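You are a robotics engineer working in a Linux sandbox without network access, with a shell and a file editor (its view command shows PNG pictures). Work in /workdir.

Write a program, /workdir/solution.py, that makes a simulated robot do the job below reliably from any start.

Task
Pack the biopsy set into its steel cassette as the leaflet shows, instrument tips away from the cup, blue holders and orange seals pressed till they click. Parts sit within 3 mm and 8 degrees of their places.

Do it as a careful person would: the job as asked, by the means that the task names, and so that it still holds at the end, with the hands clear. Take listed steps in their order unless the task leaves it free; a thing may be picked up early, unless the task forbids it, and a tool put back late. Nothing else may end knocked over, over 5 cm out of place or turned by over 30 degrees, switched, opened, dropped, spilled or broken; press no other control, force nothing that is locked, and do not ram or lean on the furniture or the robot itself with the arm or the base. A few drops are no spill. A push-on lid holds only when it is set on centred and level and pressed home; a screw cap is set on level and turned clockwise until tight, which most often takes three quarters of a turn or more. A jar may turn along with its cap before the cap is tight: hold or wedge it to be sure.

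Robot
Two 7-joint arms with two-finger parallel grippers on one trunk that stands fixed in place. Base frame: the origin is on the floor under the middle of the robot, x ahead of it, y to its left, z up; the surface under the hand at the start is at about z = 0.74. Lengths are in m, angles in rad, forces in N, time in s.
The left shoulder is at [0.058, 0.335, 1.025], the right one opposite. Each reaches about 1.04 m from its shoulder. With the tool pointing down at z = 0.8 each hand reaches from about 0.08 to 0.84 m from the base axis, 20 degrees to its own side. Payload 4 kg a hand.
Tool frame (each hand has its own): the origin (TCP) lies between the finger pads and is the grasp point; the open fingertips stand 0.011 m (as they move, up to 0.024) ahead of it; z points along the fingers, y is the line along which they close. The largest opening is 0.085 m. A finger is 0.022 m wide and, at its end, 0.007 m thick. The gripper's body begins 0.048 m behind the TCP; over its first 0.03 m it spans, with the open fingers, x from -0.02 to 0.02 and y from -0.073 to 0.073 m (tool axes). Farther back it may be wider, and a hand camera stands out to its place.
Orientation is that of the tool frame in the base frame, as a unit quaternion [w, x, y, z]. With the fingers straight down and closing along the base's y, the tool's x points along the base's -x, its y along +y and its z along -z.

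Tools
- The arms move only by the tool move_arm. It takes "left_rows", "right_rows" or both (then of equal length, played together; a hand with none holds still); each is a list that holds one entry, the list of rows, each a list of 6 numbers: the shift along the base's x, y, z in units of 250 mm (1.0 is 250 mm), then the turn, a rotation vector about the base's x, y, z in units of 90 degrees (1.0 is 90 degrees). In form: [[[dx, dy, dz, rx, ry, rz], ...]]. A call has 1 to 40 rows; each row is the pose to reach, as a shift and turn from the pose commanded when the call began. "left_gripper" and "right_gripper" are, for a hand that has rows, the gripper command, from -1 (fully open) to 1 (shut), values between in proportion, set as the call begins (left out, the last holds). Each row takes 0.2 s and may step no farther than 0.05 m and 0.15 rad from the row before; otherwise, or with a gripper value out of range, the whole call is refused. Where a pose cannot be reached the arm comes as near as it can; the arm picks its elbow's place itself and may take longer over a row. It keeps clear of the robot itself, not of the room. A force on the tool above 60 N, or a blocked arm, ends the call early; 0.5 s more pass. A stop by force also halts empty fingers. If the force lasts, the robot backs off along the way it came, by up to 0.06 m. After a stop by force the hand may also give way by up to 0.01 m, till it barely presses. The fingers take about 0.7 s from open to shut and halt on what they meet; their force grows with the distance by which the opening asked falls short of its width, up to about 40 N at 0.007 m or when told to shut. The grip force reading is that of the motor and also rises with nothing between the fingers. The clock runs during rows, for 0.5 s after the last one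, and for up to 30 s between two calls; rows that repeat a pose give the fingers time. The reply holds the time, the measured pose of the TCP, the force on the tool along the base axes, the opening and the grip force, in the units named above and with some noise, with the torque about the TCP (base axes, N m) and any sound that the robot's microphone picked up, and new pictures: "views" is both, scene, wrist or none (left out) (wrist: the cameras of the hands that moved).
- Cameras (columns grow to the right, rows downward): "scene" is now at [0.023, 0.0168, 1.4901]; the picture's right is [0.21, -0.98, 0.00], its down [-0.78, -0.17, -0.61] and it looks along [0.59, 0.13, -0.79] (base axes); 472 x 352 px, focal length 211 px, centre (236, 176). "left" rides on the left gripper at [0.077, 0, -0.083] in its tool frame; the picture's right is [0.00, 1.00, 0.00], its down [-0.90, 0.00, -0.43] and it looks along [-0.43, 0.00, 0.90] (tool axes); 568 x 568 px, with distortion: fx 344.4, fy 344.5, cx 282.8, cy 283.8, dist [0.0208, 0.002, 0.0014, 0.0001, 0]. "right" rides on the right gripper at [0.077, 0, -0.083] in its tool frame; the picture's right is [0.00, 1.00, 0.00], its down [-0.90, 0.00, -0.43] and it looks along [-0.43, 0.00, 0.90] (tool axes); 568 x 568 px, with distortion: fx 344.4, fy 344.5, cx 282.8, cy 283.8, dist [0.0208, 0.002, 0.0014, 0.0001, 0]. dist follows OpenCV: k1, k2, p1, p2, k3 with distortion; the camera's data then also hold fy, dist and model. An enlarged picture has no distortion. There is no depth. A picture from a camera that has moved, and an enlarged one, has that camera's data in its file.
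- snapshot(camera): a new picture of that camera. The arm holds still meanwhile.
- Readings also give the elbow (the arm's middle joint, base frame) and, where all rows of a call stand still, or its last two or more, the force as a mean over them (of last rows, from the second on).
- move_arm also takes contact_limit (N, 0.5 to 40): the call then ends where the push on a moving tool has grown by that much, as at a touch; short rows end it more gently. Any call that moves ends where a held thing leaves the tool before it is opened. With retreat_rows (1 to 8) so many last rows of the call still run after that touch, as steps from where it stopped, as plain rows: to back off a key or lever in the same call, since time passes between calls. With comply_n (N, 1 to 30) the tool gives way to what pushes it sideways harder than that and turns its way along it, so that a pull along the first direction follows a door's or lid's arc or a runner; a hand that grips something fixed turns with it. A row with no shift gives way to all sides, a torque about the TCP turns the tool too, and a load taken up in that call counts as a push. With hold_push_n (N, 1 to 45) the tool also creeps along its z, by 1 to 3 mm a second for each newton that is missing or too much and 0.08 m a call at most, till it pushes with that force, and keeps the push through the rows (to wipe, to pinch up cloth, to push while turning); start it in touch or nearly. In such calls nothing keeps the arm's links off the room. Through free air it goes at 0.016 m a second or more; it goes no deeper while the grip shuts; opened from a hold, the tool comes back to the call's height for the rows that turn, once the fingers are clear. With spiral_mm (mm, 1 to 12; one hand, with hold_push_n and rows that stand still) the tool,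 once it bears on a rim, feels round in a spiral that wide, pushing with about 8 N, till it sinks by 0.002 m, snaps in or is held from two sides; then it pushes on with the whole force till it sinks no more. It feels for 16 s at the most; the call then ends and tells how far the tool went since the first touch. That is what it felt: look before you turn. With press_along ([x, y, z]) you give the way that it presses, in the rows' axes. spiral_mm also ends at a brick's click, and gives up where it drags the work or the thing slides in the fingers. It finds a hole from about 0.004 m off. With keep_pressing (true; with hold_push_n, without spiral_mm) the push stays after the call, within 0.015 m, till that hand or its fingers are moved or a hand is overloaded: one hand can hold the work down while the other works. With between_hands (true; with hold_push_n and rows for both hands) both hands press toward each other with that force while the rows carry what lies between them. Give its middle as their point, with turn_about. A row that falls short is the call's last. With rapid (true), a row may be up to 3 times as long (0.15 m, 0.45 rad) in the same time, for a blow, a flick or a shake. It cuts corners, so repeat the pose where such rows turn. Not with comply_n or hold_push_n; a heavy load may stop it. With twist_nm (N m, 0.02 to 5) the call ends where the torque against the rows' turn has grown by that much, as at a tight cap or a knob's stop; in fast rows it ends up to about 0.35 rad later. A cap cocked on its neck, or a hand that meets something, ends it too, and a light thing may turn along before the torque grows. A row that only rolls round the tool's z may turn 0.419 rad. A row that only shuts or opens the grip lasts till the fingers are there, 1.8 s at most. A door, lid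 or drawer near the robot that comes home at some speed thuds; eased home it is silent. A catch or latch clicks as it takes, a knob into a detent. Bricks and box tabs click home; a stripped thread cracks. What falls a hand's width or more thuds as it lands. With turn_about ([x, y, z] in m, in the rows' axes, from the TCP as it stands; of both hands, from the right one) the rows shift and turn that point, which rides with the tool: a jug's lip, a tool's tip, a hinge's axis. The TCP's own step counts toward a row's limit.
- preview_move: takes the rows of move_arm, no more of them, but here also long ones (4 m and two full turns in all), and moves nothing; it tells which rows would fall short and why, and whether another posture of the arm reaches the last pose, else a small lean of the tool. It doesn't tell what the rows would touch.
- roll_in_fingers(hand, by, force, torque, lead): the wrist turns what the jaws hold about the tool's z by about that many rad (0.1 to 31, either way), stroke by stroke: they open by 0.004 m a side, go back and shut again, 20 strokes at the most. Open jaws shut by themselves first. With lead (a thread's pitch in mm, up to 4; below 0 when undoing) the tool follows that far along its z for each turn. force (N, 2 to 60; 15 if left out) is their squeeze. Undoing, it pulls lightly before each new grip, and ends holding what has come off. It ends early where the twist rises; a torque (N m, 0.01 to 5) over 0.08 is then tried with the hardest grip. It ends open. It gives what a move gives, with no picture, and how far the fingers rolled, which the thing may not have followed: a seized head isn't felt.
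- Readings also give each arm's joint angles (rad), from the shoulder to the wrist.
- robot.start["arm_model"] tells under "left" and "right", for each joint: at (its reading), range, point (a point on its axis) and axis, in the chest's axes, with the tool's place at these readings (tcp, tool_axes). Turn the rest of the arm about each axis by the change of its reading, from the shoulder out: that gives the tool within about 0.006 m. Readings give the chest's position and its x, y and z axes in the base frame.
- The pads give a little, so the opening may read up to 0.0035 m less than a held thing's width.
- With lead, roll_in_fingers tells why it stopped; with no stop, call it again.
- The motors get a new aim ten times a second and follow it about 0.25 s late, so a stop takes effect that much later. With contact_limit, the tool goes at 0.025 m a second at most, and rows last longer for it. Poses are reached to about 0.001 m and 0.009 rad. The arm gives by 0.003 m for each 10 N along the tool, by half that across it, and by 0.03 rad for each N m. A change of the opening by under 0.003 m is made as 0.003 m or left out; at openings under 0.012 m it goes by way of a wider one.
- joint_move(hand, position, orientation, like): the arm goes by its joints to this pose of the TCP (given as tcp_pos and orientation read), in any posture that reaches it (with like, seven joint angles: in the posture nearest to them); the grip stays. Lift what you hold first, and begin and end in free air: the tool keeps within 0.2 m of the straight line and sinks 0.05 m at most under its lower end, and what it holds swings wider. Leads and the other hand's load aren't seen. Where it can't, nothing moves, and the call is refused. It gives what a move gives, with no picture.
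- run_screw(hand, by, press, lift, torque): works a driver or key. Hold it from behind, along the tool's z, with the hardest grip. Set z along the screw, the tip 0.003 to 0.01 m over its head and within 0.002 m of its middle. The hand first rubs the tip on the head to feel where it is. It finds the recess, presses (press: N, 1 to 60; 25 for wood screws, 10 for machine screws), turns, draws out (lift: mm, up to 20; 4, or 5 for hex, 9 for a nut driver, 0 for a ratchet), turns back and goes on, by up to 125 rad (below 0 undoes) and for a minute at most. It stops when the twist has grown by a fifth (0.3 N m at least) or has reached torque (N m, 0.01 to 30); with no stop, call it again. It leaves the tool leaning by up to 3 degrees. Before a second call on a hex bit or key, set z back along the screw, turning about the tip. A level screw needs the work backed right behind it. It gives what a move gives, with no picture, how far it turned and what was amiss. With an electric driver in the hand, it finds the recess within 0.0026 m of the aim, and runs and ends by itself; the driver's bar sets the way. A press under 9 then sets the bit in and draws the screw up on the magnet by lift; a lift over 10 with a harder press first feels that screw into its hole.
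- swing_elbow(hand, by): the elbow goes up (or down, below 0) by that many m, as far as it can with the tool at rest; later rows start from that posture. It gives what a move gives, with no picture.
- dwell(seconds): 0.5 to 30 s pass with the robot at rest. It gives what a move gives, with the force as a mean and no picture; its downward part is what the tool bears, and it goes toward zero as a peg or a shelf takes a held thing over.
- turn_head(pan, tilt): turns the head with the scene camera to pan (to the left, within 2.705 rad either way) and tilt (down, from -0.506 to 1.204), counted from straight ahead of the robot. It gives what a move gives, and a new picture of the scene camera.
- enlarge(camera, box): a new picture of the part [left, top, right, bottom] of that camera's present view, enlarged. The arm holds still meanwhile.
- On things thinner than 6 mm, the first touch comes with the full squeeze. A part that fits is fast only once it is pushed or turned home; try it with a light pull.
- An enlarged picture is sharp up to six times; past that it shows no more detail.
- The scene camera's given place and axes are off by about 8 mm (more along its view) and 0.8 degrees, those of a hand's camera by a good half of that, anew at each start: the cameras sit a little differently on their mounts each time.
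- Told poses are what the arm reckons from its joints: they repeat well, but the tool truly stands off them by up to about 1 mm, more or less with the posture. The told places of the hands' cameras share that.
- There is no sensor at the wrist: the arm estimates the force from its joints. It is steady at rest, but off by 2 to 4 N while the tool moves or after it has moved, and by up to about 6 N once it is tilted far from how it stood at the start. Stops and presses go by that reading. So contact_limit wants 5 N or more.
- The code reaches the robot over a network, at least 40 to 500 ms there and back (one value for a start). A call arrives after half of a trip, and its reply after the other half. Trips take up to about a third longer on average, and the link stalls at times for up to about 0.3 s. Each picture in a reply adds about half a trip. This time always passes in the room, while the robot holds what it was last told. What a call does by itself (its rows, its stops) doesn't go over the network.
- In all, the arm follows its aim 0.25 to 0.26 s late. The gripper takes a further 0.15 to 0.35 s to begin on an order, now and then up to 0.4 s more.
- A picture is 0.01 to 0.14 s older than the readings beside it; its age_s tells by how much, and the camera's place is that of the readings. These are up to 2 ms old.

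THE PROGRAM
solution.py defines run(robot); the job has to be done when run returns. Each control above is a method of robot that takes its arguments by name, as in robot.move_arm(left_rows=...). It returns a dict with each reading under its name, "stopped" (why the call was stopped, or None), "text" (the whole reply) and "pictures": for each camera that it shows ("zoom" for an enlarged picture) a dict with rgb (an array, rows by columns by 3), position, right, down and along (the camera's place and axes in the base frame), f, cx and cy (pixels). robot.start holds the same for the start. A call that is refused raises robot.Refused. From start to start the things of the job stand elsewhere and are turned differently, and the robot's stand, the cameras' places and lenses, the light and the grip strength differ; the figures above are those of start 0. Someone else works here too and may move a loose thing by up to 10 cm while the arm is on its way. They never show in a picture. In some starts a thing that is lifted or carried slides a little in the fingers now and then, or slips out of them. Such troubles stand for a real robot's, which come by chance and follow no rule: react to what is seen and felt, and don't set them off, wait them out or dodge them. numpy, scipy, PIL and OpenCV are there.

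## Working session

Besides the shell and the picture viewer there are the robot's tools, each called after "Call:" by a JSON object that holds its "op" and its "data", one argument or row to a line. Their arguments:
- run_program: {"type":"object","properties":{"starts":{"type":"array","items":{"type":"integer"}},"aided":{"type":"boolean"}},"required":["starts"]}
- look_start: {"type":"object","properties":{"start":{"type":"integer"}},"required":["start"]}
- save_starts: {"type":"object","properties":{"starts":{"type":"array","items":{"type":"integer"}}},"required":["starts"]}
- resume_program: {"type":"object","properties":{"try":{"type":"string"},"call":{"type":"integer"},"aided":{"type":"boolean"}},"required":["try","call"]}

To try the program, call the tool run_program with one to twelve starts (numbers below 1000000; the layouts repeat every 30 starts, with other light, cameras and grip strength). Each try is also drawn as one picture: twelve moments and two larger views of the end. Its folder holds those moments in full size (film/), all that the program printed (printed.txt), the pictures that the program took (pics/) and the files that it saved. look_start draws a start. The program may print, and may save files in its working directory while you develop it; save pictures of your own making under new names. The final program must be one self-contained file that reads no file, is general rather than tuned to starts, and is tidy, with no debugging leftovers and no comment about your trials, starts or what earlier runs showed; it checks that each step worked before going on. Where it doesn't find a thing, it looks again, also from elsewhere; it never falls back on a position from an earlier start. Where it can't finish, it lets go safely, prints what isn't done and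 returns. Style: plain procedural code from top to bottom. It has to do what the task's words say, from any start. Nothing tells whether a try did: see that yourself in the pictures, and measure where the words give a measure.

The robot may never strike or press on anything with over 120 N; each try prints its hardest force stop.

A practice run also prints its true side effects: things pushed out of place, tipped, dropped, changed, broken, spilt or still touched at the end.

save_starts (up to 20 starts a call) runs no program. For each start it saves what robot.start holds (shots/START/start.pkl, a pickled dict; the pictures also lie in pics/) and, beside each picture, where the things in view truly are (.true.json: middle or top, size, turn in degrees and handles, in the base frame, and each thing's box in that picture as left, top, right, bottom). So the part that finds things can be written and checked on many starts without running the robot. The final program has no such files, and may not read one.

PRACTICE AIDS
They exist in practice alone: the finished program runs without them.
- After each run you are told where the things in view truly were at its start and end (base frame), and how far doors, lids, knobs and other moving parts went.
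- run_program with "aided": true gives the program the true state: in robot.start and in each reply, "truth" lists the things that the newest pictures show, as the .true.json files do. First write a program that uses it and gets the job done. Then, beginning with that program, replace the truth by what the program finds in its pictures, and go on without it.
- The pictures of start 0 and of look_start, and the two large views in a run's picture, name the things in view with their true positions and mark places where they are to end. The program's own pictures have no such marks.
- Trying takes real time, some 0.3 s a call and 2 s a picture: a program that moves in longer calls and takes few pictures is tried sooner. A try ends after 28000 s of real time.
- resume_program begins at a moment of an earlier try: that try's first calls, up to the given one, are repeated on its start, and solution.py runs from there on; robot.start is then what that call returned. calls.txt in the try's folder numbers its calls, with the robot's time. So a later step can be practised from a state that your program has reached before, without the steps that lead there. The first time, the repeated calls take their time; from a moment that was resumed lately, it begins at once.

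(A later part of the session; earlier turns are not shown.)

```bash
cd /workdir && cat src/a_base.py src/b_shapes.py src/c_arm.py
```

```text
"""Packs the biopsy set into its cassette in the order of the leaflet.

The hand cameras are first calibrated on the holes in the cassette's floor. Then each part is found by
fitting its shape to two pictures, gripped (and turned upright if need be), felt into its seat, pressed
home, and checked by its click or by sight.

Poses are 4 x 4 matrices in the base frame and lengths are in m; shapes are written in mm.
"""
import itertools
import pickle, time  #D

import cv2
import numpy as np
from scipy.optimize import least_squares
from scipy.spatial import ConvexHull, cKDTree
from scipy.spatial.transform import Rotation

MM = 0.001
X, Y, Z = np.eye(3)
HANDS = ("left", "right")
SIDE = {"left": 1, "right": -1}

# What is known at the moment:
#   reply, aim, clicks            the last readings, each hand's commanded pose, the count of clicks heard
#   lens, mount, skew, balance    each hand's camera as told, and the corrections of its pose and colours
#   cassette, board, leaflet      the poses of the fixtures
#   loose, held, packed           the parts on the table, in each hand and in the cassette
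#   refuted, doubts               sightings that proved false and grips that failed
state = {}


class Trouble(Exception):
    """A step did not work out and has to be tried afresh."""


def note(*words):  #D
    with open("log.txt", "a") as f:  #D
        print("%6.1f" % state.get("reply", {}).get("time", 0), "%5.0f" % time.process_time(), *words, file=f)  #D
def brief(pose):  #D
    return "%s %s" % (np.round(pose[:3, 3] / MM, 1).tolist(), np.round(np.degrees(rotvec(pose)), 1).tolist())  #D
TRUE = {"white bush": "white guide bush", "black bush": "black guide bush", "pink bush": "pink guide bush", "cup": "small steel cup", "vial": "steam indicator vial", "seal": "tamper seal", "block": "silicone guide block", "bar": "notched silicone bar", "lid": "cassette lid", "purple gauge": "depth gauge", "red probe": "ball probe", "green tamper": "tissue tamper", "yellow obturator": "blunt obturator"}  #D
def versus(name, pose):  #D
    c = SHAPES[name]["corners"]  #D
    centre = apply(pose, (c.max(0) + c.min(0)) / 2)  #D
    ts = [t for t in state.get("truth") or [] if t["name"] == TRUE[name]]  #D
    if not ts: return ""  #D
    t = min(ts, key=lambda t: length(centre - t["centre"]))  #D
    return "TRUE est-true %s yaw %s tilt %s (est %.1f)" % (np.round((centre - t["centre"]) / MM, 1).tolist(), t["yaw"], t["tilt"], angle_between(pose[:3, 2], Z))  #D
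# ---------------------------------------------------------------- geometry

def shift(x=0.0, y=0.0, z=0.0):
    pose = np.eye(4)
    pose[:3, 3] = x, y, z
    return pose


def spin(vector):
    pose = np.eye(4)
    pose[:3, :3] = cv2.Rodrigues(np.asarray(vector, float))[0]
    return pose


def turn(axis, degrees):
    return spin(axis * np.radians(degrees))


def rotvec(pose):
    return Rotation.from_matrix(pose[:3, :3]).as_rotvec()


def inverse(pose):
    return np.linalg.inv(pose)


def apply(pose, points):
    return points @ pose[:3, :3].T + pose[:3, 3]


def placed_at(pose, point):
    pose = pose.copy()
    pose[:3, 3] = point
    return pose


def length(vectors):
    return np.linalg.norm(vectors, axis=-1)


def unit(vectors):
    return vectors / np.maximum(length(vectors), 1e-12)[..., None]


def heading(vector):
    return np.degrees(np.arctan2(vector[1], vector[0]))


def angle_between(a, b):
    return np.degrees(np.arccos(np.clip(unit(a) @ unit(b), -1, 1)))


def nudge(step):
    """The small motion made of three shifts and a rotation vector."""
    return shift(*step[:3]) @ spin(step[3:6])


# ---------------------------------------------------------------- shapes: unions of convex solids

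def solid(corners):
    """A convex solid: corners, face planes and points along the edges (place, direction, two normals)."""
    corners = np.array(corners, float) * MM
    hull = ConvexHull(corners)
    spacing = np.clip(np.ptp(corners, axis=0).max() / 45, 1.2 * MM, 6 * MM)
    edges = []
    for facet, neighbours in enumerate(hull.neighbors):
        for k, neighbour in enumerate(neighbours):
            n1, n2 = hull.equations[[facet, neighbour], :3]
            if neighbour > facet and n1 @ n2 < 0.9999:
                a, b = corners[np.delete(hull.simplices[facet], k)]
                count = round(length(b - a) / spacing)
                edges += [(a + (b - a) * (i + 0.5) / count, unit(b - a), n1, n2) for i in range(count)]
    return {"corners": corners, "planes": np.unique(hull.equations.round(6), axis=0), "edges": np.array(edges)}


def box(x, y, z):
    return solid(list(itertools.product(x, y, z)))


def slab(x, y, half_x, half_y, z):
    return box((x - half_x, x + half_x), (y - half_y, y + half_y), z)


def drum(*rings, x=0, y=0):
    """A solid of revolution through rings of (radius, height)."""
    sides = 16 if rings[0][0] < 6 else 32
    angles = np.arange(sides) * 2 * np.pi / sides
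    return solid([(x + r * np.cos(a), y + r * np.sin(a), z) for r, z in rings for a in angles])


def disc(radius, z, x=0, y=0):
    """A circle on a surface: a seam or the rim of a hole."""
    return drum((radius, z - 0.04), (radius, z + 0.04), x=x, y=y)


def shape(*solids, colour=None):
    """Joins solids, the first of which bears the colour, and drops the edges along their joints."""
    kept = []
    for piece in solids:
        edges = piece["edges"]
        for neighbour in solids:
            for normal in (2, 3):
                probe = np.c_[edges[:, 0] + 0.2 * MM * edges[:, normal], np.ones(len(edges))]
                buried = (probe @ neighbour["planes"].T).max(axis=1) < 0.01 * MM
                edges = edges[~buried | (np.ptp(piece["corners"][:, 2]) < 0.1 * MM)]
        kept.append(edges)
    corners = np.vstack([piece["corners"] for piece in solids])
    return {"solids": solids, "edges": np.vstack(kept), "corners": corners, "colour": colour,
            "middle": solids[0]["corners"].mean(axis=0), "size": np.ptp(corners, axis=0).max()}


def tooth(left, right):
    profile = (left, 14), (right, 14), (right, 20), (right - 3, 23), (left + 3, 23), (left, 20)
    return solid([(x, y, z) for x, z in profile for y in (-6, 6)])


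def bush(colour):
    return shape(drum((6.5, 16), (6.5, 29)), drum((5, 0), (5, 16)), disc(1.6, 29), colour=colour)


def instrument(colour, *tip):
    return shape(drum((5, -32.3), (6.8, -30.2), (6.8, 30.2), (5, 32.3)), drum((3, -54), (3, 54)), *tip, colour=colour)


BLUE = (50, 100, 148)
SHAPES = {
    "block": shape(slab(0, 0, 36, 12, (0, 15)), *[disc(5.4, 15, x) for x in (-25, 0, 25)], colour=BLUE),
    "bar": shape(slab(0, 0, 62, 6, (0, 14)),
                 *[tooth(max(x - 11.3, -62), min(x + 11.3, 62)) for x in range(-60, 61, 30)], colour=BLUE),
    "red probe": instrument((150, 35, 35), drum((1.2, 54), (1.2, 64.5)), drum((2.4, 64.5), (2.4, 69))),
    "yellow obturator": instrument((190, 150, 30), drum((3, 54), (3, 61), (1.2, 69))),
    "green tamper": instrument((35, 115, 55), drum((2, 54), (2, 65)), drum((4.9, 65), (4.9, 69))),
    "purple gauge": instrument((105, 70, 140), drum((4.5, 55), (4.5, 59.2)), drum((1, 59.2), (1, 69))),
    "white bush": bush((210, 206, 200)),
    "black bush": bush((36, 36, 36)),
    "pink bush": bush((158, 104, 120)),
    "vial": shape(drum((7.7, 21.5), (7.7, 32)), drum((7, 0), (6.7, 21.5)), colour=(95, 67, 48)),
    "cup": shape(drum((17.8, 0), (17.4, 28)), disc(15.15, 28), disc(17.8, 3.7), colour=(130, 130, 130)),
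    "seal": shape(drum((9, 0), (9, 15.5), (7.5, 17)), disc(3.7, 0), colour=(160, 85, 36)),
    "lid": shape(slab(0, 0, 29.4, 6.2, (3, 21)), slab(0, 0, 118.3, 73, (0, 3)), slab(0, 0, 114, 69, (2.96, 3.04)),
                 *[disc(r, 3, x) for r in (4.2, 8.65) for x in (-130, 130)], colour=(50, 103, 105)),
    "floor": shape(slab(0, 0, 73, 118, (-4, 0)), slab(0, 78, 65.5, 9.2, (0, 4)), slab(0, -6, 65.5, 9.2, (0, 4)),
                   slab(-24, -86, 39.5, 15.4, (0, 4)), drum((21.3, 0), (21.3, 5.3), x=42, y=-74),
                   drum((10, 0), (10, 9.3), x=-20, y=-50)),
    "walls": shape(*[piece for s in (-1, 1) for piece in (
        slab(71.5 * s, 0, 1.5, 118, (0, 35.5)), slab(0, 116.5 * s, 70, 1.5, (0, 35.5)),
        slab(0, 130 * s, 14, 12, (27, 33)), drum((3.3, 33), (3.3, 46), (2.1, 49.3), y=130 * s))]),
    "board": shape(slab(0, 0, 170, 290, (0, 8)), slab(25, -225, 11, 51, (8, 18)), slab(-47, -226, 13, 13, (8, 18)),
                   slab(-116.5, 221, 6, 65, (8, 31)), slab(-32, 221, 6, 65, (8, 31)),
                   *[piece for s in (-1, 1) for piece in (
                       slab(-83, 68 * s, 48, 4, (8, 16)), slab(80, 122 * s, 25, 3, (8, 16)),
                       slab(3, 88 * s, 3, 14, (8, 16)), slab(157, 88 * s, 3, 14, (8, 16)))]),
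    "leaflet": shape(box((0, 297), (-210, 210), (-1, 0)), box((13, 83), (-155.5, -45.5), (-0.04, 0.04)),
                     *[slab(54, 101 * s, 46, 100, (-0.04, 0.04)) for s in (-1, 1)]),
    "table": shape(slab(0, 0, 900, 1200, (-50, 0)), slab(680, 0, 300, 1200, (0, 150))),
    "finger": shape(box((-11, 11), (0, 7.5), (-38, 0)),
                    solid([(x, y, z) for x in (-11, 11) for y, z in ((7, -2), (13.5, -7), (14.5, -40), (7, -40))]),
                    solid([(x * w, y, z) for x in (-1, 1) for w, y, z in (
                        (14, 7, -38), (14, 16, -38), (14, 33, -46), (20, 48, -100), (20, 7, -100))])),
    "palm": shape(slab(0, 0, 20, 42, (-92, -48)), drum((43, -380), (43, -92)), slab(-43, 0, 13, 22, (-125, -78)),
                  slab(81, 0, 19, 24, (-118, -79)), slab(60, 0, 22, 48, (-182, -120))),
}
INSTRUMENTS = ("purple gauge", "green tamper", "yellow obturator", "red probe")
BUSHES = ("white bush", "black bush", "pink bush")
GREY = ("cup", "white bush")
KIND = {"block": "block", "bar": "bar", **dict.fromkeys(INSTRUMENTS, "instrument"), **dict.fromkeys(BUSHES, "bush"),
        "vial": "vial", "cup": "cup", "lid": "lid", "seal": "seal"}

# The ways a kind of part can rest, the right way up first, and the turn after which each looks the same.
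UPRIGHT, LYING, ON_SIDE, INVERTED = np.eye(4), turn(Y, 90), turn(X, 90), turn(X, 180)
RESTS = {"block": [(UPRIGHT, 180), (ON_SIDE, 360), (INVERTED, 180)],
         "bar": [(UPRIGHT, 180), (ON_SIDE, 360), (INVERTED, 180)],
         "instrument": [(LYING, 360)],
         "bush": [(UPRIGHT, 1), (turn(Y, 86), 360), (INVERTED, 1)],
         "vial": [(UPRIGHT, 1), (turn(Y, 87), 360), (INVERTED, 1)],
         "cup": [(UPRIGHT, 1), (LYING, 360), (INVERTED, 1)],
         "seal": [(UPRIGHT, 1), (LYING, 360), (INVERTED, 1)],
         "lid": [(UPRIGHT, 180)]}


def seat(x, y, z, orientation=UPRIGHT):
    return shift(x * MM, y * MM, z * MM) @ orientation


# The leaflet's steps: each part and its place in the cassette.
TIP_LEFT = turn(Z, 90) @ LYING
STEPS = [("block", seat(-24, -86, 0)), ("bar", seat(0, 78, 0)), ("bar", seat(0, -6, 0)),
         *[(name, seat(x, 36, 17, TIP_LEFT)) for name, x in zip(INSTRUMENTS, (45, 15, -15, -45))],
         *[(name, seat(x, -86, 4)) for name, x in zip(BUSHES, (-49, -24, 1))],
         ("vial", seat(-20, -50, 0)), ("cup", seat(42, -74, 0)), ("lid", seat(0, 0, 35.5, turn(Z, 90))),
         ("seal", seat(0, 130, 38.5)), ("seal", seat(0, -130, 38.5))]
CLICKING = ("block", "bar", "seal")
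PUSH_FITS = CLICKING + BUSHES

# Heights over the seated place (mm): where a part meets its seat, where the hand aims while it feels
# for the seat, and under which the part has found it.
ENTRY = {"block": (4, -4, 2.6), "bar": (4, -4, 2.6), "instrument": (9, -1, 4.5), "bush": (11, -1, 9.6),
         "vial": (9.3, -1, 4.6), "cup": (5.3, -2.7, 2.6), "lid": (14, -1, 7), "seal": (11, 3, 6.2)}


# ---------------------------------------------------------------- the arms

UPPER_ARM, FOREARM, WRIST = 0.421, 0.3145, 0.3095
JOINT_SIGNS = {"left": np.array([-1, 1, 1, 1, 1, 1, 1]), "right": np.array([1, 1, -1, 1, -1, 1, -1])}
DOWN = turn(X, 180)


def shoulder(hand):
    return np.array([0.06, 0.335 * SIDE[hand], 1.025])


def other(hand):
    return "left" if hand == "right" else "right"


def nearer_hand(point):
    return "left" if point[1] > 0 else "right"


def tool_from_joints(hand, joints):
    a = joints * JOINT_SIGNS[hand]
    pose = shift(*shoulder(hand))
    for i, link in enumerate((UPPER_ARM, FOREARM, WRIST)):
        pose = pose @ spin(Z * a[2 * i]) @ spin(Y * a[2 * i + 1]) @ shift(z=link)
    return pose @ spin(Z * (a[6] + np.pi))


def postures(hand, tools):
    """Elbow-up joint angles for many tool poses, and how strained each is (inf: out of reach)."""
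    span = tools[:, :3, 3] - WRIST * tools[:, :3, 2] - shoulder(hand)
    distance = length(span)
    bend = np.arccos(np.clip((distance ** 2 - UPPER_ARM ** 2 - FOREARM ** 2) / (2 * UPPER_ARM * FOREARM), -1, 1))
    clear_of_trunk = span[:, 0] > 0.14 + 0.55 * np.clip(-span[:, 1] * SIDE[hand] - 0.4, 0, 0.3)
    joints, least = np.zeros((len(tools), 7)), np.full(len(tools), np.inf)
    for swivel in (0 * bend, 0 * bend + 0.6, 0 * bend - 0.6):
        ahead, aside = FOREARM * np.sin(bend) * np.cos(swivel), FOREARM * np.sin(bend) * np.sin(swivel)
        out = np.sqrt(np.maximum(length(span[:, :2]) ** 2 - aside ** 2, 1e-6))
        pan = np.arctan2(span[:, 1], span[:, 0]) - np.arctan2(aside, out)
        pitch = np.arctan2(out, span[:, 2]) - np.arctan2(ahead, UPPER_ARM + FOREARM * np.cos(bend))
        forearm = Rotation.from_euler("ZYZ", np.c_[pan, pitch, swivel]) * Rotation.from_rotvec(np.outer(bend, Y))
        m = (forearm.inv().as_matrix() @ tools[:, :3, :3] * [-1, -1, 1]).transpose(1, 2, 0)
        twist, roll = np.arctan2(m[1, 2], m[0, 2]), np.arctan2(m[2, 1], -m[2, 0])
        flex = np.arccos(np.clip(m[2, 2], -1, 1))
        excess = np.maximum(np.c_[0.8 - bend, flex - 1.7, 0.5 - flex, abs(twist) - 1.5, abs(roll) - 2.2], 0)
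        cost = excess @ [4, 3, 6, 1.5, 2] + 0.4 * abs(swivel) + 0.05 * abs(roll)
        better = (cost < least) & (distance > 0.29) & (distance < 0.72) & clear_of_trunk
        better &= (np.abs(np.c_[flex, twist, roll, pan]) < [1.95, 2.6, 2.8, 1.9]).all(axis=1)
        joints[better], least[better] = np.c_[pan, pitch, swivel, bend, twist, flex, roll][better], cost[better]
    return joints * JOINT_SIGNS[hand], least


def strain(hand, tool):
    return postures(hand, tool[None])[1][0]


def within_reach(hand, tool):
    """Draws a pose in toward the shoulder where it would stretch the arm straight."""
    span = tool[:3, 3] - WRIST * tool[:3, 2] - shoulder(hand)
    excess = length(span[:2]) - np.sqrt(max(0.722 ** 2 - span[2] ** 2, 0))
    return shift(*-max(excess, 0) * unit(span[:2])) @ tool


def tool_pose(hand):
    w, x, y, z = state["reply"][hand + "_orientation"]
    return shift(*state["reply"][hand + "_tcp_pos"]) @ spin(Rotation.from_quat([x, y, z, w]).as_rotvec())


def opening(hand):
    return state["reply"][hand + "_gripper_width"]


def force(hand):
    return np.array(state["reply"][hand + "_ft_force"])


def held_pose(hand):
    return tool_pose(hand) @ state["held"][hand]["pose"]


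def check_grips():
    """Notices a part that has left the fingers, and notes the ground below as the place to look for it."""
    for hand, held in list(state["held"].items()):
        if MM < opening(hand) < held["width"] - 6 * MM:
            state["reply"] = state["robot"].dwell(seconds=1)
            held["width"] = opening(hand)
        if opening(hand) <= MM:
            pose = stood(held["name"], RESTS[KIND[held["name"]]][0][0], middle_of(held["name"], held_pose(hand)))
            del state["held"][hand]
            if not state["held"]:
                state["loose"].append({"name": held["name"], "pose": pose, "quality": 1, "leeway": 0.1})
                note("LOST", held["name"])  #D
                raise Trouble("it slipped out of the fingers")


def take_reply(hand, reply, target):
    """Keeps the readings and the commanded pose; tells whether the call ran to its end."""
    state["reply"] = reply
    sounds = " ".join(line for line in reply["text"].splitlines() if line.startswith("heard"))
    state["clicks"] += sounds.count("snap") + sounds.count("click") - sounds.count("pop")
    complete = not reply["stopped"] and "out of reach" not in reply["text"]
    state["aim"][hand] = target if complete else tool_pose(hand)
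    extra = [l[:230] for l in reply["text"].splitlines() if not l.startswith(("time", "left_", "right_", "chest", "head ", "left joints", "right joints"))]  #D
    note("    ", hand[0], brief(tool_pose(hand) @ DOWN), "err", np.round((tool_pose(hand) - target)[:3, 3] / MM, 1).tolist(), "F", force(hand).tolist(), "w", opening(hand), reply[hand + "_grasp_force"], *extra)  #D
    check_grips()
    return complete


def move(hand, *targets, width=None, step=0.04, rest=0, **options):
    """Moves in straight lines through the targets; the fingers set off for the width at once."""
    path = [state["aim"][hand]]
    for target in targets or path[:1]:
        last = path[-1]
        way, swing = (target - last)[:3, 3], rotvec(target @ inverse(last))
        count = int(max(length(way) / step, length(swing) / 0.13)) + 1
        path += [placed_at(spin(swing * share) @ last, last[:3, 3] + way * share)
                 for share in np.arange(1, count + 1) / count]
    path += path[-1:] * rest
    if width is not None:
        options[hand + "_gripper"] = float(np.clip(1 - 2 * width / 0.085, -1, 1))
    while len(path) > 1:
        rows = []
        for pose in path[1:41]:
            rows.append([*(pose - path[0])[:3, 3] / 0.25, *rotvec(pose @ inverse(path[0])) / (np.pi / 2)])
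            if length(rows[-1][3:]) > 1.5:
                break
        path = path[len(rows):]
        options[hand + "_rows"] = [np.array(rows).tolist()]
        if not take_reply(hand, state["robot"].move_arm(**options), path[0]):
            return False
    return True


def swing_to(hand, target):
    """Goes to a pose in free air by the joints."""
    x, y, z, w = Rotation.from_matrix(target[:3, :3]).as_quat().tolist()
    reply = state["robot"].joint_move(hand=hand, position=target[:3, 3].tolist(), orientation=[w, x, y, z],
                                      like=postures(hand, target[None])[0][0].tolist())
    return take_reply(hand, reply, target)


def outward(hand, point, lean, roll=0, sideways=0):
    """A tool orientation that leans away from the shoulder, with the camera on the far side."""
    return turn(Z, heading(point - shoulder(hand))) @ turn(Y, -lean) @ turn(X, sideways) @ turn(Z, roll) @ DOWN


# ---------------------------------------------------------------- keeping clear of things

def fingertip(width):
    """How far ahead of the TCP the fingertips stand."""
    return np.interp(width, [0, 0.036, 0.06, 0.085], [0.024, 0.023, 0.019, 0.0108])


def fingers(tool, width):
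    return [("finger", tool @ turn(Z, angle) @ shift(0, width / 2, fingertip(width))) for angle in (0, 180)]


def skin(name, spacing):
    """Points spread over the surface of a shape."""
    points = [SHAPES[name]["corners"], SHAPES[name]["edges"][::2, 0]]
    for piece in SHAPES[name]["solids"]:
        ranges = [np.arange(values.min() + spacing / 2, values.max(), spacing) for values in piece["corners"].T]
        grid = np.stack(np.meshgrid(*ranges), axis=-1).reshape(-1, 3)
        heights = grid @ piece["planes"][:, :3].T + piece["planes"][:, 3]
        height, normal = heights.max(axis=1), piece["planes"][heights.argmax(axis=1), :3]
        points.append((grid - height[:, None] * normal)[(height < 0) & (height > -spacing)])
    return np.vstack(points)


# Close points across the fingertip keep a thin wall from passing between them.
TIP_LINES = [np.linspace((x, *a), (x, *b), 16) * MM
             for x in (-11, 11) for a, b in (((0, 0), (7.5, 0)), ((7, -2), (13.5, -7)))]
FINGER_SKIN, PALM_SKIN = np.vstack([skin("finger", 7 * MM), *TIP_LINES]), skin("palm", 14 * MM)


def gripper_points(width):
    return np.vstack([PALM_SKIN] + [apply(pose, FINGER_SKIN) for _, pose in fingers(np.eye(4), width)])


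def fixtures():
    frames = {"table": "board", "board": "board", "floor": "cassette", "walls": "cassette", "leaflet": "leaflet"}
    return [(name, state[frame]) for name, frame in frames.items() if frame in state]


def packed_things():
    return [(name, state["cassette"] @ pose) for name, pose in state["packed"]]


def surroundings(but=None):
    return fixtures() + packed_things() + [(part["name"], part["pose"]) for part in state["loose"] if part is not but]


def obstacles(things):
    """The things' solids, each drawn down to the ground: bounding boxes and planes."""
    bounds, planes = [], []
    for name, pose in things:
        for piece in SHAPES[name]["solids"]:
            corners, normals = apply(pose, piece["corners"]), piece["planes"][:, :3] @ pose[:3, :3].T
            normals[:, 2] = np.maximum(normals[:, 2], 0)
            normals = np.vstack([unit(normals[length(normals) > 0.05]), Z])
            bounds.append([[*corners.min(axis=0)[:2], 0], corners.max(axis=0)])
            planes.append((normals.T, (corners @ normals.T).max(axis=0)))
    return np.array(bounds).reshape(-1, 2, 3) + [[-15 * MM], [15 * MM]], planes


def gaps(points, solids):
    """How far the points stay from each solid near them; below zero they are inside."""
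    bounds, planes = solids
    result = [15 * MM]
    for i in np.flatnonzero(((bounds[:, 0] < points.max(axis=0)) & (bounds[:, 1] > points.min(axis=0))).all(axis=1)):
        near = points[points[:, 2] < bounds[i, 1, 2]]
        near = near[((near > bounds[i, 0]) & (near < bounds[i, 1])).all(axis=1)]
        if len(near):
            result.append((near @ planes[i][0] - planes[i][1]).max(axis=1).min())
    return np.array(result)


def safe_way(hand, target, width):
    """Waypoints to a pose that turn the tool as its joints would and pass over or in front of things."""
    start = state["aim"][hand]
    begin, end = np.array(state["reply"][hand + "_joint angles"]), postures(hand, target[None])[0][0]
    count = int(max(length((target - start)[:3, 3]) / 0.03, np.abs(end - begin).max() / 0.15,
                    length(rotvec(target @ inverse(start))) / 0.11)) + 2
    first, last = (rotvec(pose @ inverse(tool_from_joints(hand, joints)))
                   for pose, joints in ((start, begin), (target, end)))
    way = np.array([placed_at(spin(first * (1 - s) + last * s) @ tool_from_joints(hand, begin * (1 - s) + end * s),
                              (start * (1 - s) + target * s)[:3, 3]) for s in np.linspace(0, 1, count)])
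    body, idle = gripper_points(max(width, opening(hand))), other(hand)
    if hand in state["held"]:
        held = state["held"][hand]
        body = np.vstack([body, apply(held["pose"], SHAPES[held["name"]]["edges"][:, 0])])
    things = surroundings() + [("palm", tool_pose(idle)), *fingers(tool_pose(idle), opening(idle))]
    solids = obstacles(things + ([(state["held"][idle]["name"], held_pose(idle))] if idle in state["held"] else []))
    for rise, back in sorted(itertools.product(np.arange(0, 0.33, 0.015), (0, 0.06, 0.12, 0.2)), key=sum):
        raised = way.copy()
        raised[:, 2, 3] = np.maximum(way[:, 2, 3], way[:, 2, 3].min() + rise)
        detour = raised.copy()
        detour[:, 0, 3] = np.minimum(way[:, 0, 3], way[:, 0, 3].max() - back)
        path = [within_reach(hand, pose) for pose in (raised[0], *detour, raised[-1])]
        if all(gaps(apply((a + b) / 2, body), solids).min() > 7 * MM and gaps(apply(b, body), solids).min() > 7 * MM
               for a, b in zip(path[:1] + path, path)):
            way = [b for a, b in zip([start] + path, path) if not np.allclose(a, b, atol=1e-5)]
            pauses = [[b] * 2 * int(b[2, 3] > a[2, 3] + 5 * MM) for a, b in ((start, path[0]), (target, path[-1]))]
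            return pauses[0] + way + pauses[1] + [target]
    raise Trouble("no clear way")


def travel(hand, target, width=None):
    """Brings a hand through free air to a pose."""
    way = safe_way(hand, target, width or 0)
    if not move(hand, *way, width=width):
        if state["reply"]["stopped"]:
            raise Trouble("stopped on the way")
        note("    short of the way, going by joints")  #D
        above = shift(z=0.07) @ target
        if not (move(hand, shift(z=0.07) @ tool_pose(hand)) and swing_to(hand, above) and move(hand, target)):
            raise Trouble("out of reach")


def park(hand):
    spot = np.array([0.36, 0.52 * SIDE[hand], 1.03])
    if length(tool_pose(hand)[:3, 3] - spot) > 0.02:
        travel(hand, placed_at(outward(hand, spot, -5), spot))
```

```bash
cd /workdir && cat src/d_cam.py src/g_plan.py
```

```text
# ---------------------------------------------------------------- the hand cameras

TABLE_HEIGHT, FLOOR_HEIGHT = 0.74, 0.012
HOLE_PITCH, HOLE_ROWS, ROWS_UNDER_RIBS = 11 * MM, np.array([5, 9]), (0, 8)

# The tool's lean, roll and sideways tilt (degrees), the cassette's distance and how far aside it is in the picture.
CALIBRATION_VIEWS = ((25, 0, 0, 0.33, 0), (22, 80, 0, 0.27, 0), (12, 130, 0, 0.3, 0), (32, 0, 22, 0.25, 0),
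                     (20, 0, 0, 0.28, -0.4), (20, 0, 0, 0.28, 0.4), (32, 0, -22, 0.27, 0), (18, -85, 0, 0.26, 0))


def told_camera(picture):
    axes = np.array([picture["right"], picture["down"], picture["along"]]).T
    return shift(*picture["position"]) @ spin(Rotation.from_matrix(axes).as_rotvec())


def project(view, points):
    local = apply(inverse(view["camera"]), points)
    return view["centre"] + view["f"] * local[..., :2] / np.maximum(local[..., 2:], 1e-3)


def cast(view, pixels, height):
    """Where the rays through these pixels meet a level plane."""
    pixels = np.atleast_2d(pixels)
    rays = np.c_[(pixels - view["centre"]) / view["f"], np.ones(len(pixels))] @ view["camera"][:3, :3].T
    eye = view["camera"][:3, 3]
    return eye + rays * (height - eye[2]) / np.minimum(rays[:, 2:], -0.05)


def rectify(view, image, plane, half, pixel):
    """The picture as it falls on the x-y plane of a pose; that origin is the middle pixel."""
    count = np.round(np.multiply(half, [1, 1]) / pixel).astype(int)
    cells = np.array([[pixel, 0, -count[0] * pixel], [0, pixel, -count[1] * pixel], [0, 0, 0], [0, 0, 1]])
    lens = np.array([[view["f"], 0, view["centre"][0]], [0, view["f"], view["centre"][1]], [0, 0, 1]])
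    excess = pixel / pixel_size(view, plane[:3, 3])
    if excess > 1.3:
        image = cv2.GaussianBlur(image, (0, 0), 0.4 * excess)
    return cv2.warpPerspective(image, lens @ (inverse(view["camera"]) @ plane)[:3] @ cells, tuple(2 * count + 1),
                               flags=cv2.INTER_LINEAR | cv2.WARP_INVERSE_MAP, borderMode=cv2.BORDER_REPLICATE)


def pixel_size(view, point):
    return length(point - view["camera"][:3, 3]) / view["f"]


def photo(hand, point, half):
    """Lets the arm come to rest and takes an enlarged picture that reaches `half` to each side of a point."""
    state["reply"] = state["robot"].dwell(seconds=0.7)
    lens = state["lens"][hand]
    size = len(lens["rgb"])
    whole = {"camera": tool_pose(hand) @ state["mount"][hand] @ state["skew"][hand],
             "f": lens["f"], "centre": np.array([lens["cx"], lens["cy"]])}
    reach = np.clip(half * lens["f"] / apply(inverse(whole["camera"]), point)[2], size / 12, size / 2 - 4)
    middle = np.clip(project(whole, point), reach + 1, size - reach - 1)
    box = np.round([*middle - reach, *middle + reach]).astype(int).tolist()
    reply = state["robot"].enlarge(camera=hand, box=box)
    state["truth"] = reply.get("truth")  #D
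    picture = reply["pictures"]["zoom"]
    told = told_camera(picture)
    view = {"rgb": picture["rgb"] * state["balance"][hand], "told": told, "camera": told @ state["skew"][hand],
            "f": picture["f"], "centre": np.array([picture["cx"], picture["cy"]]),
            "tool": tool_pose(hand), "width": opening(hand)}
    state["shots"] = state.get("shots", 0) + 1  #D
    view["n"] = state["shots"]  #D
    pickle.dump({**view, "hand": hand, "rgb": picture["rgb"], "balance": state["balance"][hand], "time": state["reply"]["time"], "state": {k: state[k] for k in state if k not in ("robot", "reply", "lens")}}, open("v%03d.pkl" % view["n"], "wb"))  #D
    note("    photo", view["n"], hand)  #D
    return view


def camera_at(hand, orientation, eye):
    """The tool pose that brings the hand's camera to a point."""
    return placed_at(orientation, eye - apply(orientation, state["mount"][hand][:3, 3]))


def photo_from(hand, eye, spot, half):
    """Pictures a spot with the camera about at a point, as squarely as reach and room allow."""
    park(other(hand))
    options = []
    for lean, back in itertools.product(range(-17, 54, 5), (-0.12, -0.08, -0.04, 0, 0.04, 0.08, 0.14)):
        tool = camera_at(hand, outward(hand, eye, lean), eye - back * X)
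        askance = angle_between(apply(inverse(tool @ state["mount"][hand]), spot), np.array([0, -0.2, 1]))
        cost = strain(hand, tool) + abs(lean - 18) / 30 + (askance / 22) ** 4 + 25 * abs(back)
        options.append((cost, len(options), tool))
    for cost, _, tool in sorted(options):
        if cost < np.inf and gaps(apply(tool, gripper_points(0.085)), obstacles(surroundings())).min() > 12 * MM:
            travel(hand, tool, width=0.085)
            return photo(hand, spot, half)
    raise Trouble("out of sight")


def floor_holes(view, floor, half):
    """Small round dark spots in the plane of the cassette's floor, as points of that plane."""
    pixel = 0.35 * MM
    grey = cv2.GaussianBlur(rectify(view, view["rgb"].mean(axis=2), floor, half, pixel), (0, 0), 0.8)
    ground = cv2.morphologyEx(grey, cv2.MORPH_CLOSE, cv2.getStructuringElement(cv2.MORPH_ELLIPSE, (15, 15)))
    dark = 1 - grey / (ground + 1)
    _, _, stats, centres = cv2.connectedComponentsWithStats((dark > 0.25).astype(np.uint8))
    wide, high, area = stats[:, 2:].T
    good = (area > 30) & (area < 130) & (np.abs(wide - high) <= 2) & (area > 0.62 * wide * high)
    return np.c_[(centres[good] - np.array(grey.shape[::-1]) // 2) * pixel, np.zeros(good.sum())]


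def grid_points(spots):
    """The spots that have two neighbours at the pitch of the grid and none nearer."""
    if len(spots) < 12:
        return spots[:0]
    distances = cKDTree(spots).query(spots, 3)[0][:, 1:]
    return spots[(np.abs(distances / HOLE_PITCH - 1) < 0.08).all(axis=1)]


def match_holes(view, floor):
    """Pairs the holes in a picture with the grid: their places on the floor and their pixels."""
    spots = grid_points(floor_holes(view, floor, (0.085, 0.125)))
    if len(spots) < 12:
        return None
    cells = spots[:, :2] / HOLE_PITCH
    seed = cells[np.argmin(length(cells - np.median(cells, axis=0)))]
    lattice = cells - seed + np.round(seed)
    for reach in (2.5, 4, 6, 9, 25):
        fits = (length(cells - seed) < reach) & (length(lattice - np.round(lattice)) < 0.25)
        if fits.sum() >= 12:
            warp = cv2.findHomography(cells[fits], np.round(lattice[fits]))[0]
            lattice = lattice if warp is None else cv2.perspectiveTransform(cells[None], warp)[0]
    index, fits = np.round(lattice), length(lattice - np.round(lattice)) < 0.1
    best, best_score = None, 10
    for slip in itertools.product(range(-2, 3), repeat=2):
        holes = np.c_[(index - slip) * HOLE_PITCH, np.zeros(len(index))]
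        kept = fits & (np.abs(index - slip) <= HOLE_ROWS).all(axis=1) & ~np.isin((index - slip)[:, 1], ROWS_UNDER_RIBS)
        kept &= ~hidden(apply(floor, holes), view["camera"][:3, 3], [("walls", floor)])
        score = kept.sum() - 2 * length(seed - np.round(seed) + slip)
        if score > best_score:
            best, best_score = (holes[kept], project(view, apply(floor, spots[kept]))), score
    return best


def find_cassette(hand):
    """Looks for the perforated floor from several places and returns its rough pose."""
    for x, y in ((0.6, 0.02), (0.6, 0.25), (0.6, -0.15), (0.42, 0.05)):
        level = shift(x + 0.05, y, TABLE_HEIGHT + FLOOR_HEIGHT)
        spots = grid_points(floor_holes(photo_from(hand, np.array([x, y, 1.12]), level[:3, 3], 0.24), level, 0.26))
        if len(spots) > 60:
            spots = spots[length(spots - np.median(spots, axis=0)) < 0.14]
            links = spots[cKDTree(spots).query(spots, 2)[1][:, 1]] - spots
            level = level @ spin(Z * np.angle(((links[:, 0] + 1j * links[:, 1]) ** 4).sum()) / 4)
            local = apply(inverse(placed_at(level, 0)), spots)
            return level @ shift(*np.percentile(local, [3, 97], axis=0).mean(axis=0))
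    raise Trouble("the cassette is not to be seen")


def calibrate(hand):
    """Finds how the camera sits on its hand, and the cassette's pose, from views of the floor's holes."""
    floor, sights, guess = state["cassette"], [], np.zeros(10)
    spread = np.array([5 * MM] * 3 + [0.01] * 3 + [0.02, 0.02, 5 * MM, 0.1])

    def floor_for(x):
        return floor @ shift(*x[6:9]) @ spin(Z * x[9])

    def misfit(x):
        errors = [(project({**view, "camera": view["told"] @ nudge(x)}, apply(floor_for(x), holes)) - pixels).ravel()
                  * pixel_size(view, floor[:3, 3]) / MM / np.sqrt(len(holes)) for view, holes, pixels in sights]
        return np.concatenate(errors + [0.1 * x / spread])

    for lean, roll, sideways, distance, aside in CALIBRATION_VIEWS:
        for extra in (0, 6, 12, 18):
            orientation = outward(hand, floor[:3, 3], lean + extra, roll, sideways)
            sight = apply(orientation @ placed_at(state["mount"][hand], 0), unit(np.array([aside, -0.12, 1])))
            tool = camera_at(hand, orientation, floor[:3, 3] - distance * sight)
            if strain(hand, tool) < 2.5:
                break
        else:
            continue
        travel(hand, tool)
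        view = photo(hand, floor[:3, 3], 0.125)
        match = match_holes(view, floor_for(guess))
        if match is not None:
            sights.append((view, *match))
            guess = least_squares(misfit, guess, loss="soft_l1", f_scale=0.02, x_scale=spread).x
            state["skew"][hand] = nudge(guess)
            note("calib", len(match[0]), np.round(guess / MM, 1).tolist(), "rms", np.round(np.sqrt((misfit(guess)[:-10] ** 2).sum() / len(sights)), 3))  #D
    if len(sights) < 4:
        raise Trouble("too few views of the cassette's floor")
    state["cassette"] = floor_for(guess)
    view = {**sights[0][0], "camera": sights[0][0]["told"] @ state["skew"][hand]}
    steel = np.median(rectify(view, view["rgb"], state["cassette"], (0.05, 0.09), MM).reshape(-1, 3), axis=0)
    state["balance"][hand] = state["balance"][hand] * steel.mean() / steel
    note("cassette", brief(state["cassette"]), "steel", steel, "skew", brief(state["skew"][hand]))  #D


def sight_cassette(view):
    """Corrects the cassette's pose by the holes that a near view shows."""
    floor = state["cassette"]
    spots = floor_holes(view, floor, (0.064, 0.108))
    slip = np.angle(np.exp(2j * np.pi * spots / HOLE_PITCH).sum(axis=0)) / (2 * np.pi) * HOLE_PITCH
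    holes = np.round((spots - slip) / HOLE_PITCH) * HOLE_PITCH
    near = length(spots - slip - holes) < 2.5 * MM
    holes, pixels = holes[near], project(view, apply(floor, spots[near]))

    def floor_for(x):
        return floor @ shift(*x[:3] * MM) @ turn(Z, x[3])

    def errors(x):
        return (apply(inverse(floor_for(x)), cast(view, pixels, floor_for(x)[2, 3])) - holes)[:, :2] / MM

    if len(holes) >= 8:
        x = least_squares(lambda x: np.r_[errors(x).ravel(), x * [0.02, 0.02, 0.5, 0.15]], [*slip / MM, 0],
                          loss="cauchy", f_scale=0.2).x
        agreeing = np.sum(length(errors(x)) < 0.35)
        note("    cassette", len(holes), agreeing, np.round(x, 2).tolist())  #D
        if agreeing >= max(8, len(holes) / 2):
            state["cassette"] = floor_for(x)


# ---------------------------------------------------------------- choosing grips

FLAT_LEANS = (0, 8, 16, 24, 32, 40)
ROUND_LEANS = (0, 8, 16, 24, 32, 38, 52, 70, 90, 110, 128, 142)


def grip(frame, width, lean, x, z, cost=0.0, gives=False):
    """The tool in a part's frame: fingertips at (x, z) of a frame, closing along its y and leaning about it."""
    pose = frame @ shift(x * MM, 0, z * MM) @ turn(Y, -lean) @ DOWN @ shift(z=-fingertip(width * MM))
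    return {"pose": pose, "width": width * MM, "cost": cost, "gives": gives}


def corner_drop(lean):
    """How far the corner of a leaning fingertip lies under its middle (mm)."""
    return 11 * abs(np.sin(np.radians(lean)))


def both_ways(leans):
    return sorted({sign * lean for lean in leans for sign in (-1, 1)})


def awkward(lean):
    """A slight lean that lifts the camera shows best where a held part is."""
    return min(((lean - 14) / 30) ** 2, 1.5)


def flat_grips(frame, width, bottom, rim, places=(0,)):
    return [grip(frame, width, lean, x, max(bottom, rim + 2 + corner_drop(lean)), awkward(lean) + x / 18)
            for x in places for lean in both_ways(FLAT_LEANS)]


def turning_grips(frame, width, radius, bottom, top, rim):
    """Grips from all round a section; the steep ones clear the seat's rim, the others the ground when it lies."""
    grips = []
    for lean in both_ways(ROUND_LEANS):
        x = -np.sign(lean) * max(corner_drop(90 - lean) + 1.5 - radius, -4)
        if abs(lean) <= 32:
            x, z = 0, max(bottom, rim + 2 + corner_drop(lean))
        elif abs(lean) <= 52:
            z = max(bottom, 2 + corner_drop(lean))
        else:
            z = min((bottom + top) / 2, top - 2 - corner_drop(lean) if abs(lean) >= 128 else top)
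        grips.append(grip(frame, width, lean, x, z, awkward(lean)))
    return grips


def round_grips(radius, bottom, top, rim):
    """The same for a round part; hard by something, it can also be taken off centre or by its two ends."""
    off_centre = [grip(UPRIGHT, 2 * radius, 0, x, top - 7, 2.5) for x in (-7, 7)]
    ends = [grip(seat(0, 0, top / 2, ON_SIDE), top, 0, x, -3.5, 1.5) for x in (-6, 0, 6)]
    return turning_grips(UPRIGHT, 2 * radius, radius, bottom, top, rim) + off_centre + ends


ACROSS = turn(Z, 90)
GRIPS = {
    "block": flat_grips(UPRIGHT, 24, 8, 6, (0, 25)) + turning_grips(ACROSS, 72, 12, 6, 15, 6),
    "bar": flat_grips(UPRIGHT, 12, 11, 7.5, (0, 30, 55)) + [
        grip(seat(x, 0, 11.5, turn(X, side)) @ turn(Z, way), width, lean, 0, corner_drop(lean) - 4.8, abs(lean) / 60,
             gives=x > 0 and lean * (way - 90) >= 0)
        for x in (45, 0) for side, width in ((-90, 23), (90, 23), (180, 12))
        for way in (0, 180) for lean in both_ways(FLAT_LEANS)],
    "instrument": [grip(LYING @ turn(Z, way), width, lean, x, corner_drop(lean) / 2 - 3.5, awkward(lean) + abs(x) / 12)
                   for x, width in ((0, 14), (-20, 14), (20, 14), (-44, 6), (44, 6)) for way in (0, 180)
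                   for lean in both_ways(FLAT_LEANS if width > 6 else (0, 8))],
    "bush": round_grips(6.5, 17, 29, 11),
    "vial": round_grips(8, 21, 32, 10),
    "cup": round_grips(18, 12, 28, 7),
    "seal": round_grips(9, 5.5, 17, 1.5),
    "lid": flat_grips(UPRIGHT, 14, 8, 4.5) + flat_grips(ACROSS, 60, 8, 4.5),
}
OPEN_TO_TAKE, OPEN_TO_LEAVE, DETOUR = 8 * MM, 4 * MM, 3.0
MEETINGS = [shift(0.5, 0, 0.88) @ turn(Z, yaw) @ turn(X, roll)
            for yaw in range(0, 360, 30) for roll in both_ways((30, 45, 60, 135))]


def symmetries(name):
    return np.array([turn(Z, angle) for angle in range(0, 360, 180 if KIND[name] in ("block", "bar", "lid") else 15)])


def free_places(name, solids):
    """Poses on free, even ground in which a part can be set down to be gripped anew."""
    halo = np.array([turn(Z, angle)[:3, 0] * 0.018 for angle in range(0, 360, 45)])
    offsets = sorted(itertools.product(np.arange(-2, 3) * 0.02, repeat=2), key=length)
    places = []
    for x, y in ((-0.12, -0.21), (0.08, -0.21), (0.08, 0.21), (-0.05, -0.36), (0.05, 0.36)):
        for rest, period in RESTS[KIND[name]][:2]:
            for yaw, (dx, dy) in itertools.product(range(0, period, 45), offsets):
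                if places and places[-1][0] == (x, y, period, yaw):
                    continue
                pose = stood(name, turn(Z, yaw) @ rest, apply(state["board"], np.array([x + dx, y + dy, 0])))
                points = (apply(pose, SHAPES[name]["edges"][::9, 0])[:, None] + halo).reshape(-1, 3)
                ground = [ground_at(points[i]) for i in (*points.argmin(axis=0), *points.argmax(axis=0))]
                points[:, 2] = ground[0] + 2 * MM
                if np.ptp(ground) == 0 and gaps(points, solids).min() > MM:
                    places.append(((x, y, period, yaw), pose))
    return [pose for _, pose in places]


def crowding(tool, width, solids):
    """A cost for how near the gripper comes to things; inf where it would run into one."""
    gap = gaps(apply(tool, gripper_points(width)), solids) / MM
    return np.inf if gap.min() < -1.2 else np.sum(2 * np.maximum(1 - gap / 4, 0) ** 2 + 10 * np.maximum(0.2 - gap, 0))


def opening_for(tool, width, solids):
    """The crowding of a grip and how far the fingers open for it: in a tight spot they open less."""
    return min((crowding(tool, width + spare, solids) + risk, width + spare)
               for spare, risk in ((OPEN_TO_TAKE, 0), (OPEN_TO_LEAVE, 7)))


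def hands_clash(giver, giver_width, taker, taker_width):
    giving = apply(giver, gripper_points(giver_width + OPEN_TO_TAKE))
    taking = apply(taker, gripper_points(taker_width + OPEN_TO_TAKE))
    return cKDTree(giving).query(taking, distance_upper_bound=0.012)[0].min() < np.inf


def plan(name, goal, part=None, holder=None):
    """The cheapest way to bring a resting or held part to its goal; with no goal, to any free place.

    It may lead over free places and, for a bar, from hand to hand. Returns its stops in order, each as
    (what to do, hand, number of the grip, pose of the part), or none if there is no way.
    """
    grips, turns, solids = GRIPS[KIND[name]], symmetries(name), obstacles(surroundings(but=part))
    nodes = [("seat", goal)] if goal is not None else []
    if not holder:
        nodes.append(("start", part["pose"]))
        pivot = middle_of(name, part["pose"]) + 4.5 * MM * Z * (abs(part["pose"][2, 2]) < 0.7)
        for tilt in (-12, 12) if KIND[name] in ("block", "bar") else ():
            nodes.append(("askew", placed_at(part["pose"], pivot) @ turn(X, tilt) @ shift(*-SHAPES[name]["middle"])))
    nodes += [("place", pose) for pose in free_places(name, solids)]
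    nodes += [("meeting", pose) for pose in MEETINGS * (name == "bar")]
    roles, poses = np.array([role for role, _ in nodes]), np.array([pose for _, pose in nodes])
    gives, meeting = np.array([g["gives"] for g in grips]), roles == "meeting"

    # The tables run over node, hand, grip and symmetry.
    tools = poses[:, None, None] @ turns[None, None] @ np.array([g["pose"] for g in grips])[None, :, None]
    cost = np.stack([postures(hand, tools.reshape(-1, 4, 4))[1].reshape(tools.shape[:3]) for hand in HANDS], axis=1)
    cost += np.array([g["cost"] for g in grips])[:, None] + DETOUR * (roles == "askew")[:, None, None, None]
    for hand, number in state["doubts"]:
        cost[:, HANDS.index(hand), number] += 1
    lowest = (tools[..., 2, :3] @ SHAPES["palm"]["corners"].T).min(axis=-1) + tools[..., 2, 3]
    cost += np.where((lowest < state["board"][2, 3] + 10 * MM) | (tools[..., 2, 2] > -0.3), np.inf, 0)[:, None]
    for h, hand in enumerate(HANDS):
        cost[meeting, h] += np.where(-tools[meeting][..., 1, 2] * SIDE[hand] > 0.3, 0, np.inf)
    cost[np.ix_(meeting, [0, 1], gives, [1])] = np.inf
    cannot_put = np.where(np.isin(roles, ("start", "askew"))[:, None] | np.outer(meeting, ~gives), np.inf, 0)[:, None]
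    cannot_take = np.where((roles == "seat")[:, None] | np.outer(meeting, gives), np.inf, 0)[:, None]
    ends, checked = roles == ("place" if goal is None else "seat"), set()

    while True:
        put, take = cost.min(axis=3) + cannot_put, cost.min(axis=3) + cannot_take
        carry = np.full(put.shape[1:], np.inf)
        for _ in range(5):
            leave = (take + carry).min(axis=2)
            onward = DETOUR + np.where(meeting[:, None], leave[:, ::-1], leave.min(axis=1, keepdims=True))
            onward[ends] = 0
            carry = (put + onward[:, :, None]).min(axis=0)
        route = []
        if holder:
            h, g = HANDS.index(holder), state["held"][holder]["grip"]
            total = carry[h, g]
        else:
            totals = np.where(np.isin(roles, ("start", "askew"))[:, None, None], take + carry, np.inf)
            n, h, g = np.unravel_index(totals.argmin(), totals.shape)
            total, route = totals.min(), [("take", n, h, g)]
        if total == np.inf:
            return []
        while True:
            n = (put[:, h, g] + onward[:, h]).argmin()
            route.append((roles[n], n, h, g))
            if ends[n]:
                break
            options = take[n] + carry + np.where(meeting[n] & (np.arange(2) == h), np.inf, 0)[:, None]
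            h, g = np.unravel_index(options.argmin(), options.shape)
            route.append(("take", n, h, g))
        stops, settled = [], True
        for i, (action, n, h, g) in enumerate(route):
            s = cost[n, h, g].argmin()
            stops.append((action, HANDS[h], g, poses[n] @ turns[s]))
            if (n, g, s) not in checked:
                checked.add((n, g, s))
                tool, width, settled = tools[n, g, s], grips[g]["width"], False
                cost[n, :, g, s] += (crowding(tool, width + OPEN_TO_LEAVE / 2, solids) if action == "seat"
                                     else opening_for(tool, width, solids)[0])
            if action == "take" and meeting[n]:
                giving = grips[route[i - 1][3]]
                if hands_clash(poses[n] @ giving["pose"], giving["width"], tools[n, g, s], grips[g]["width"]):
                    cost[meeting, :, g, s], settled = np.inf, False
        if settled:
            note("plan", name, "%.2f" % total, len(checked), *["| %s %s g%d %.1f %s" % (a, hand, g, cost[r[1], r[2], g].min(), np.round(np.r_[(pose @ grips[g]["pose"])[:3, 3] / MM, np.degrees(rotvec(pose @ grips[g]["pose"] @ DOWN))]).astype(int).tolist()) for (a, hand, g, pose), r in zip(stops, route)])  #D
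            return stops
```

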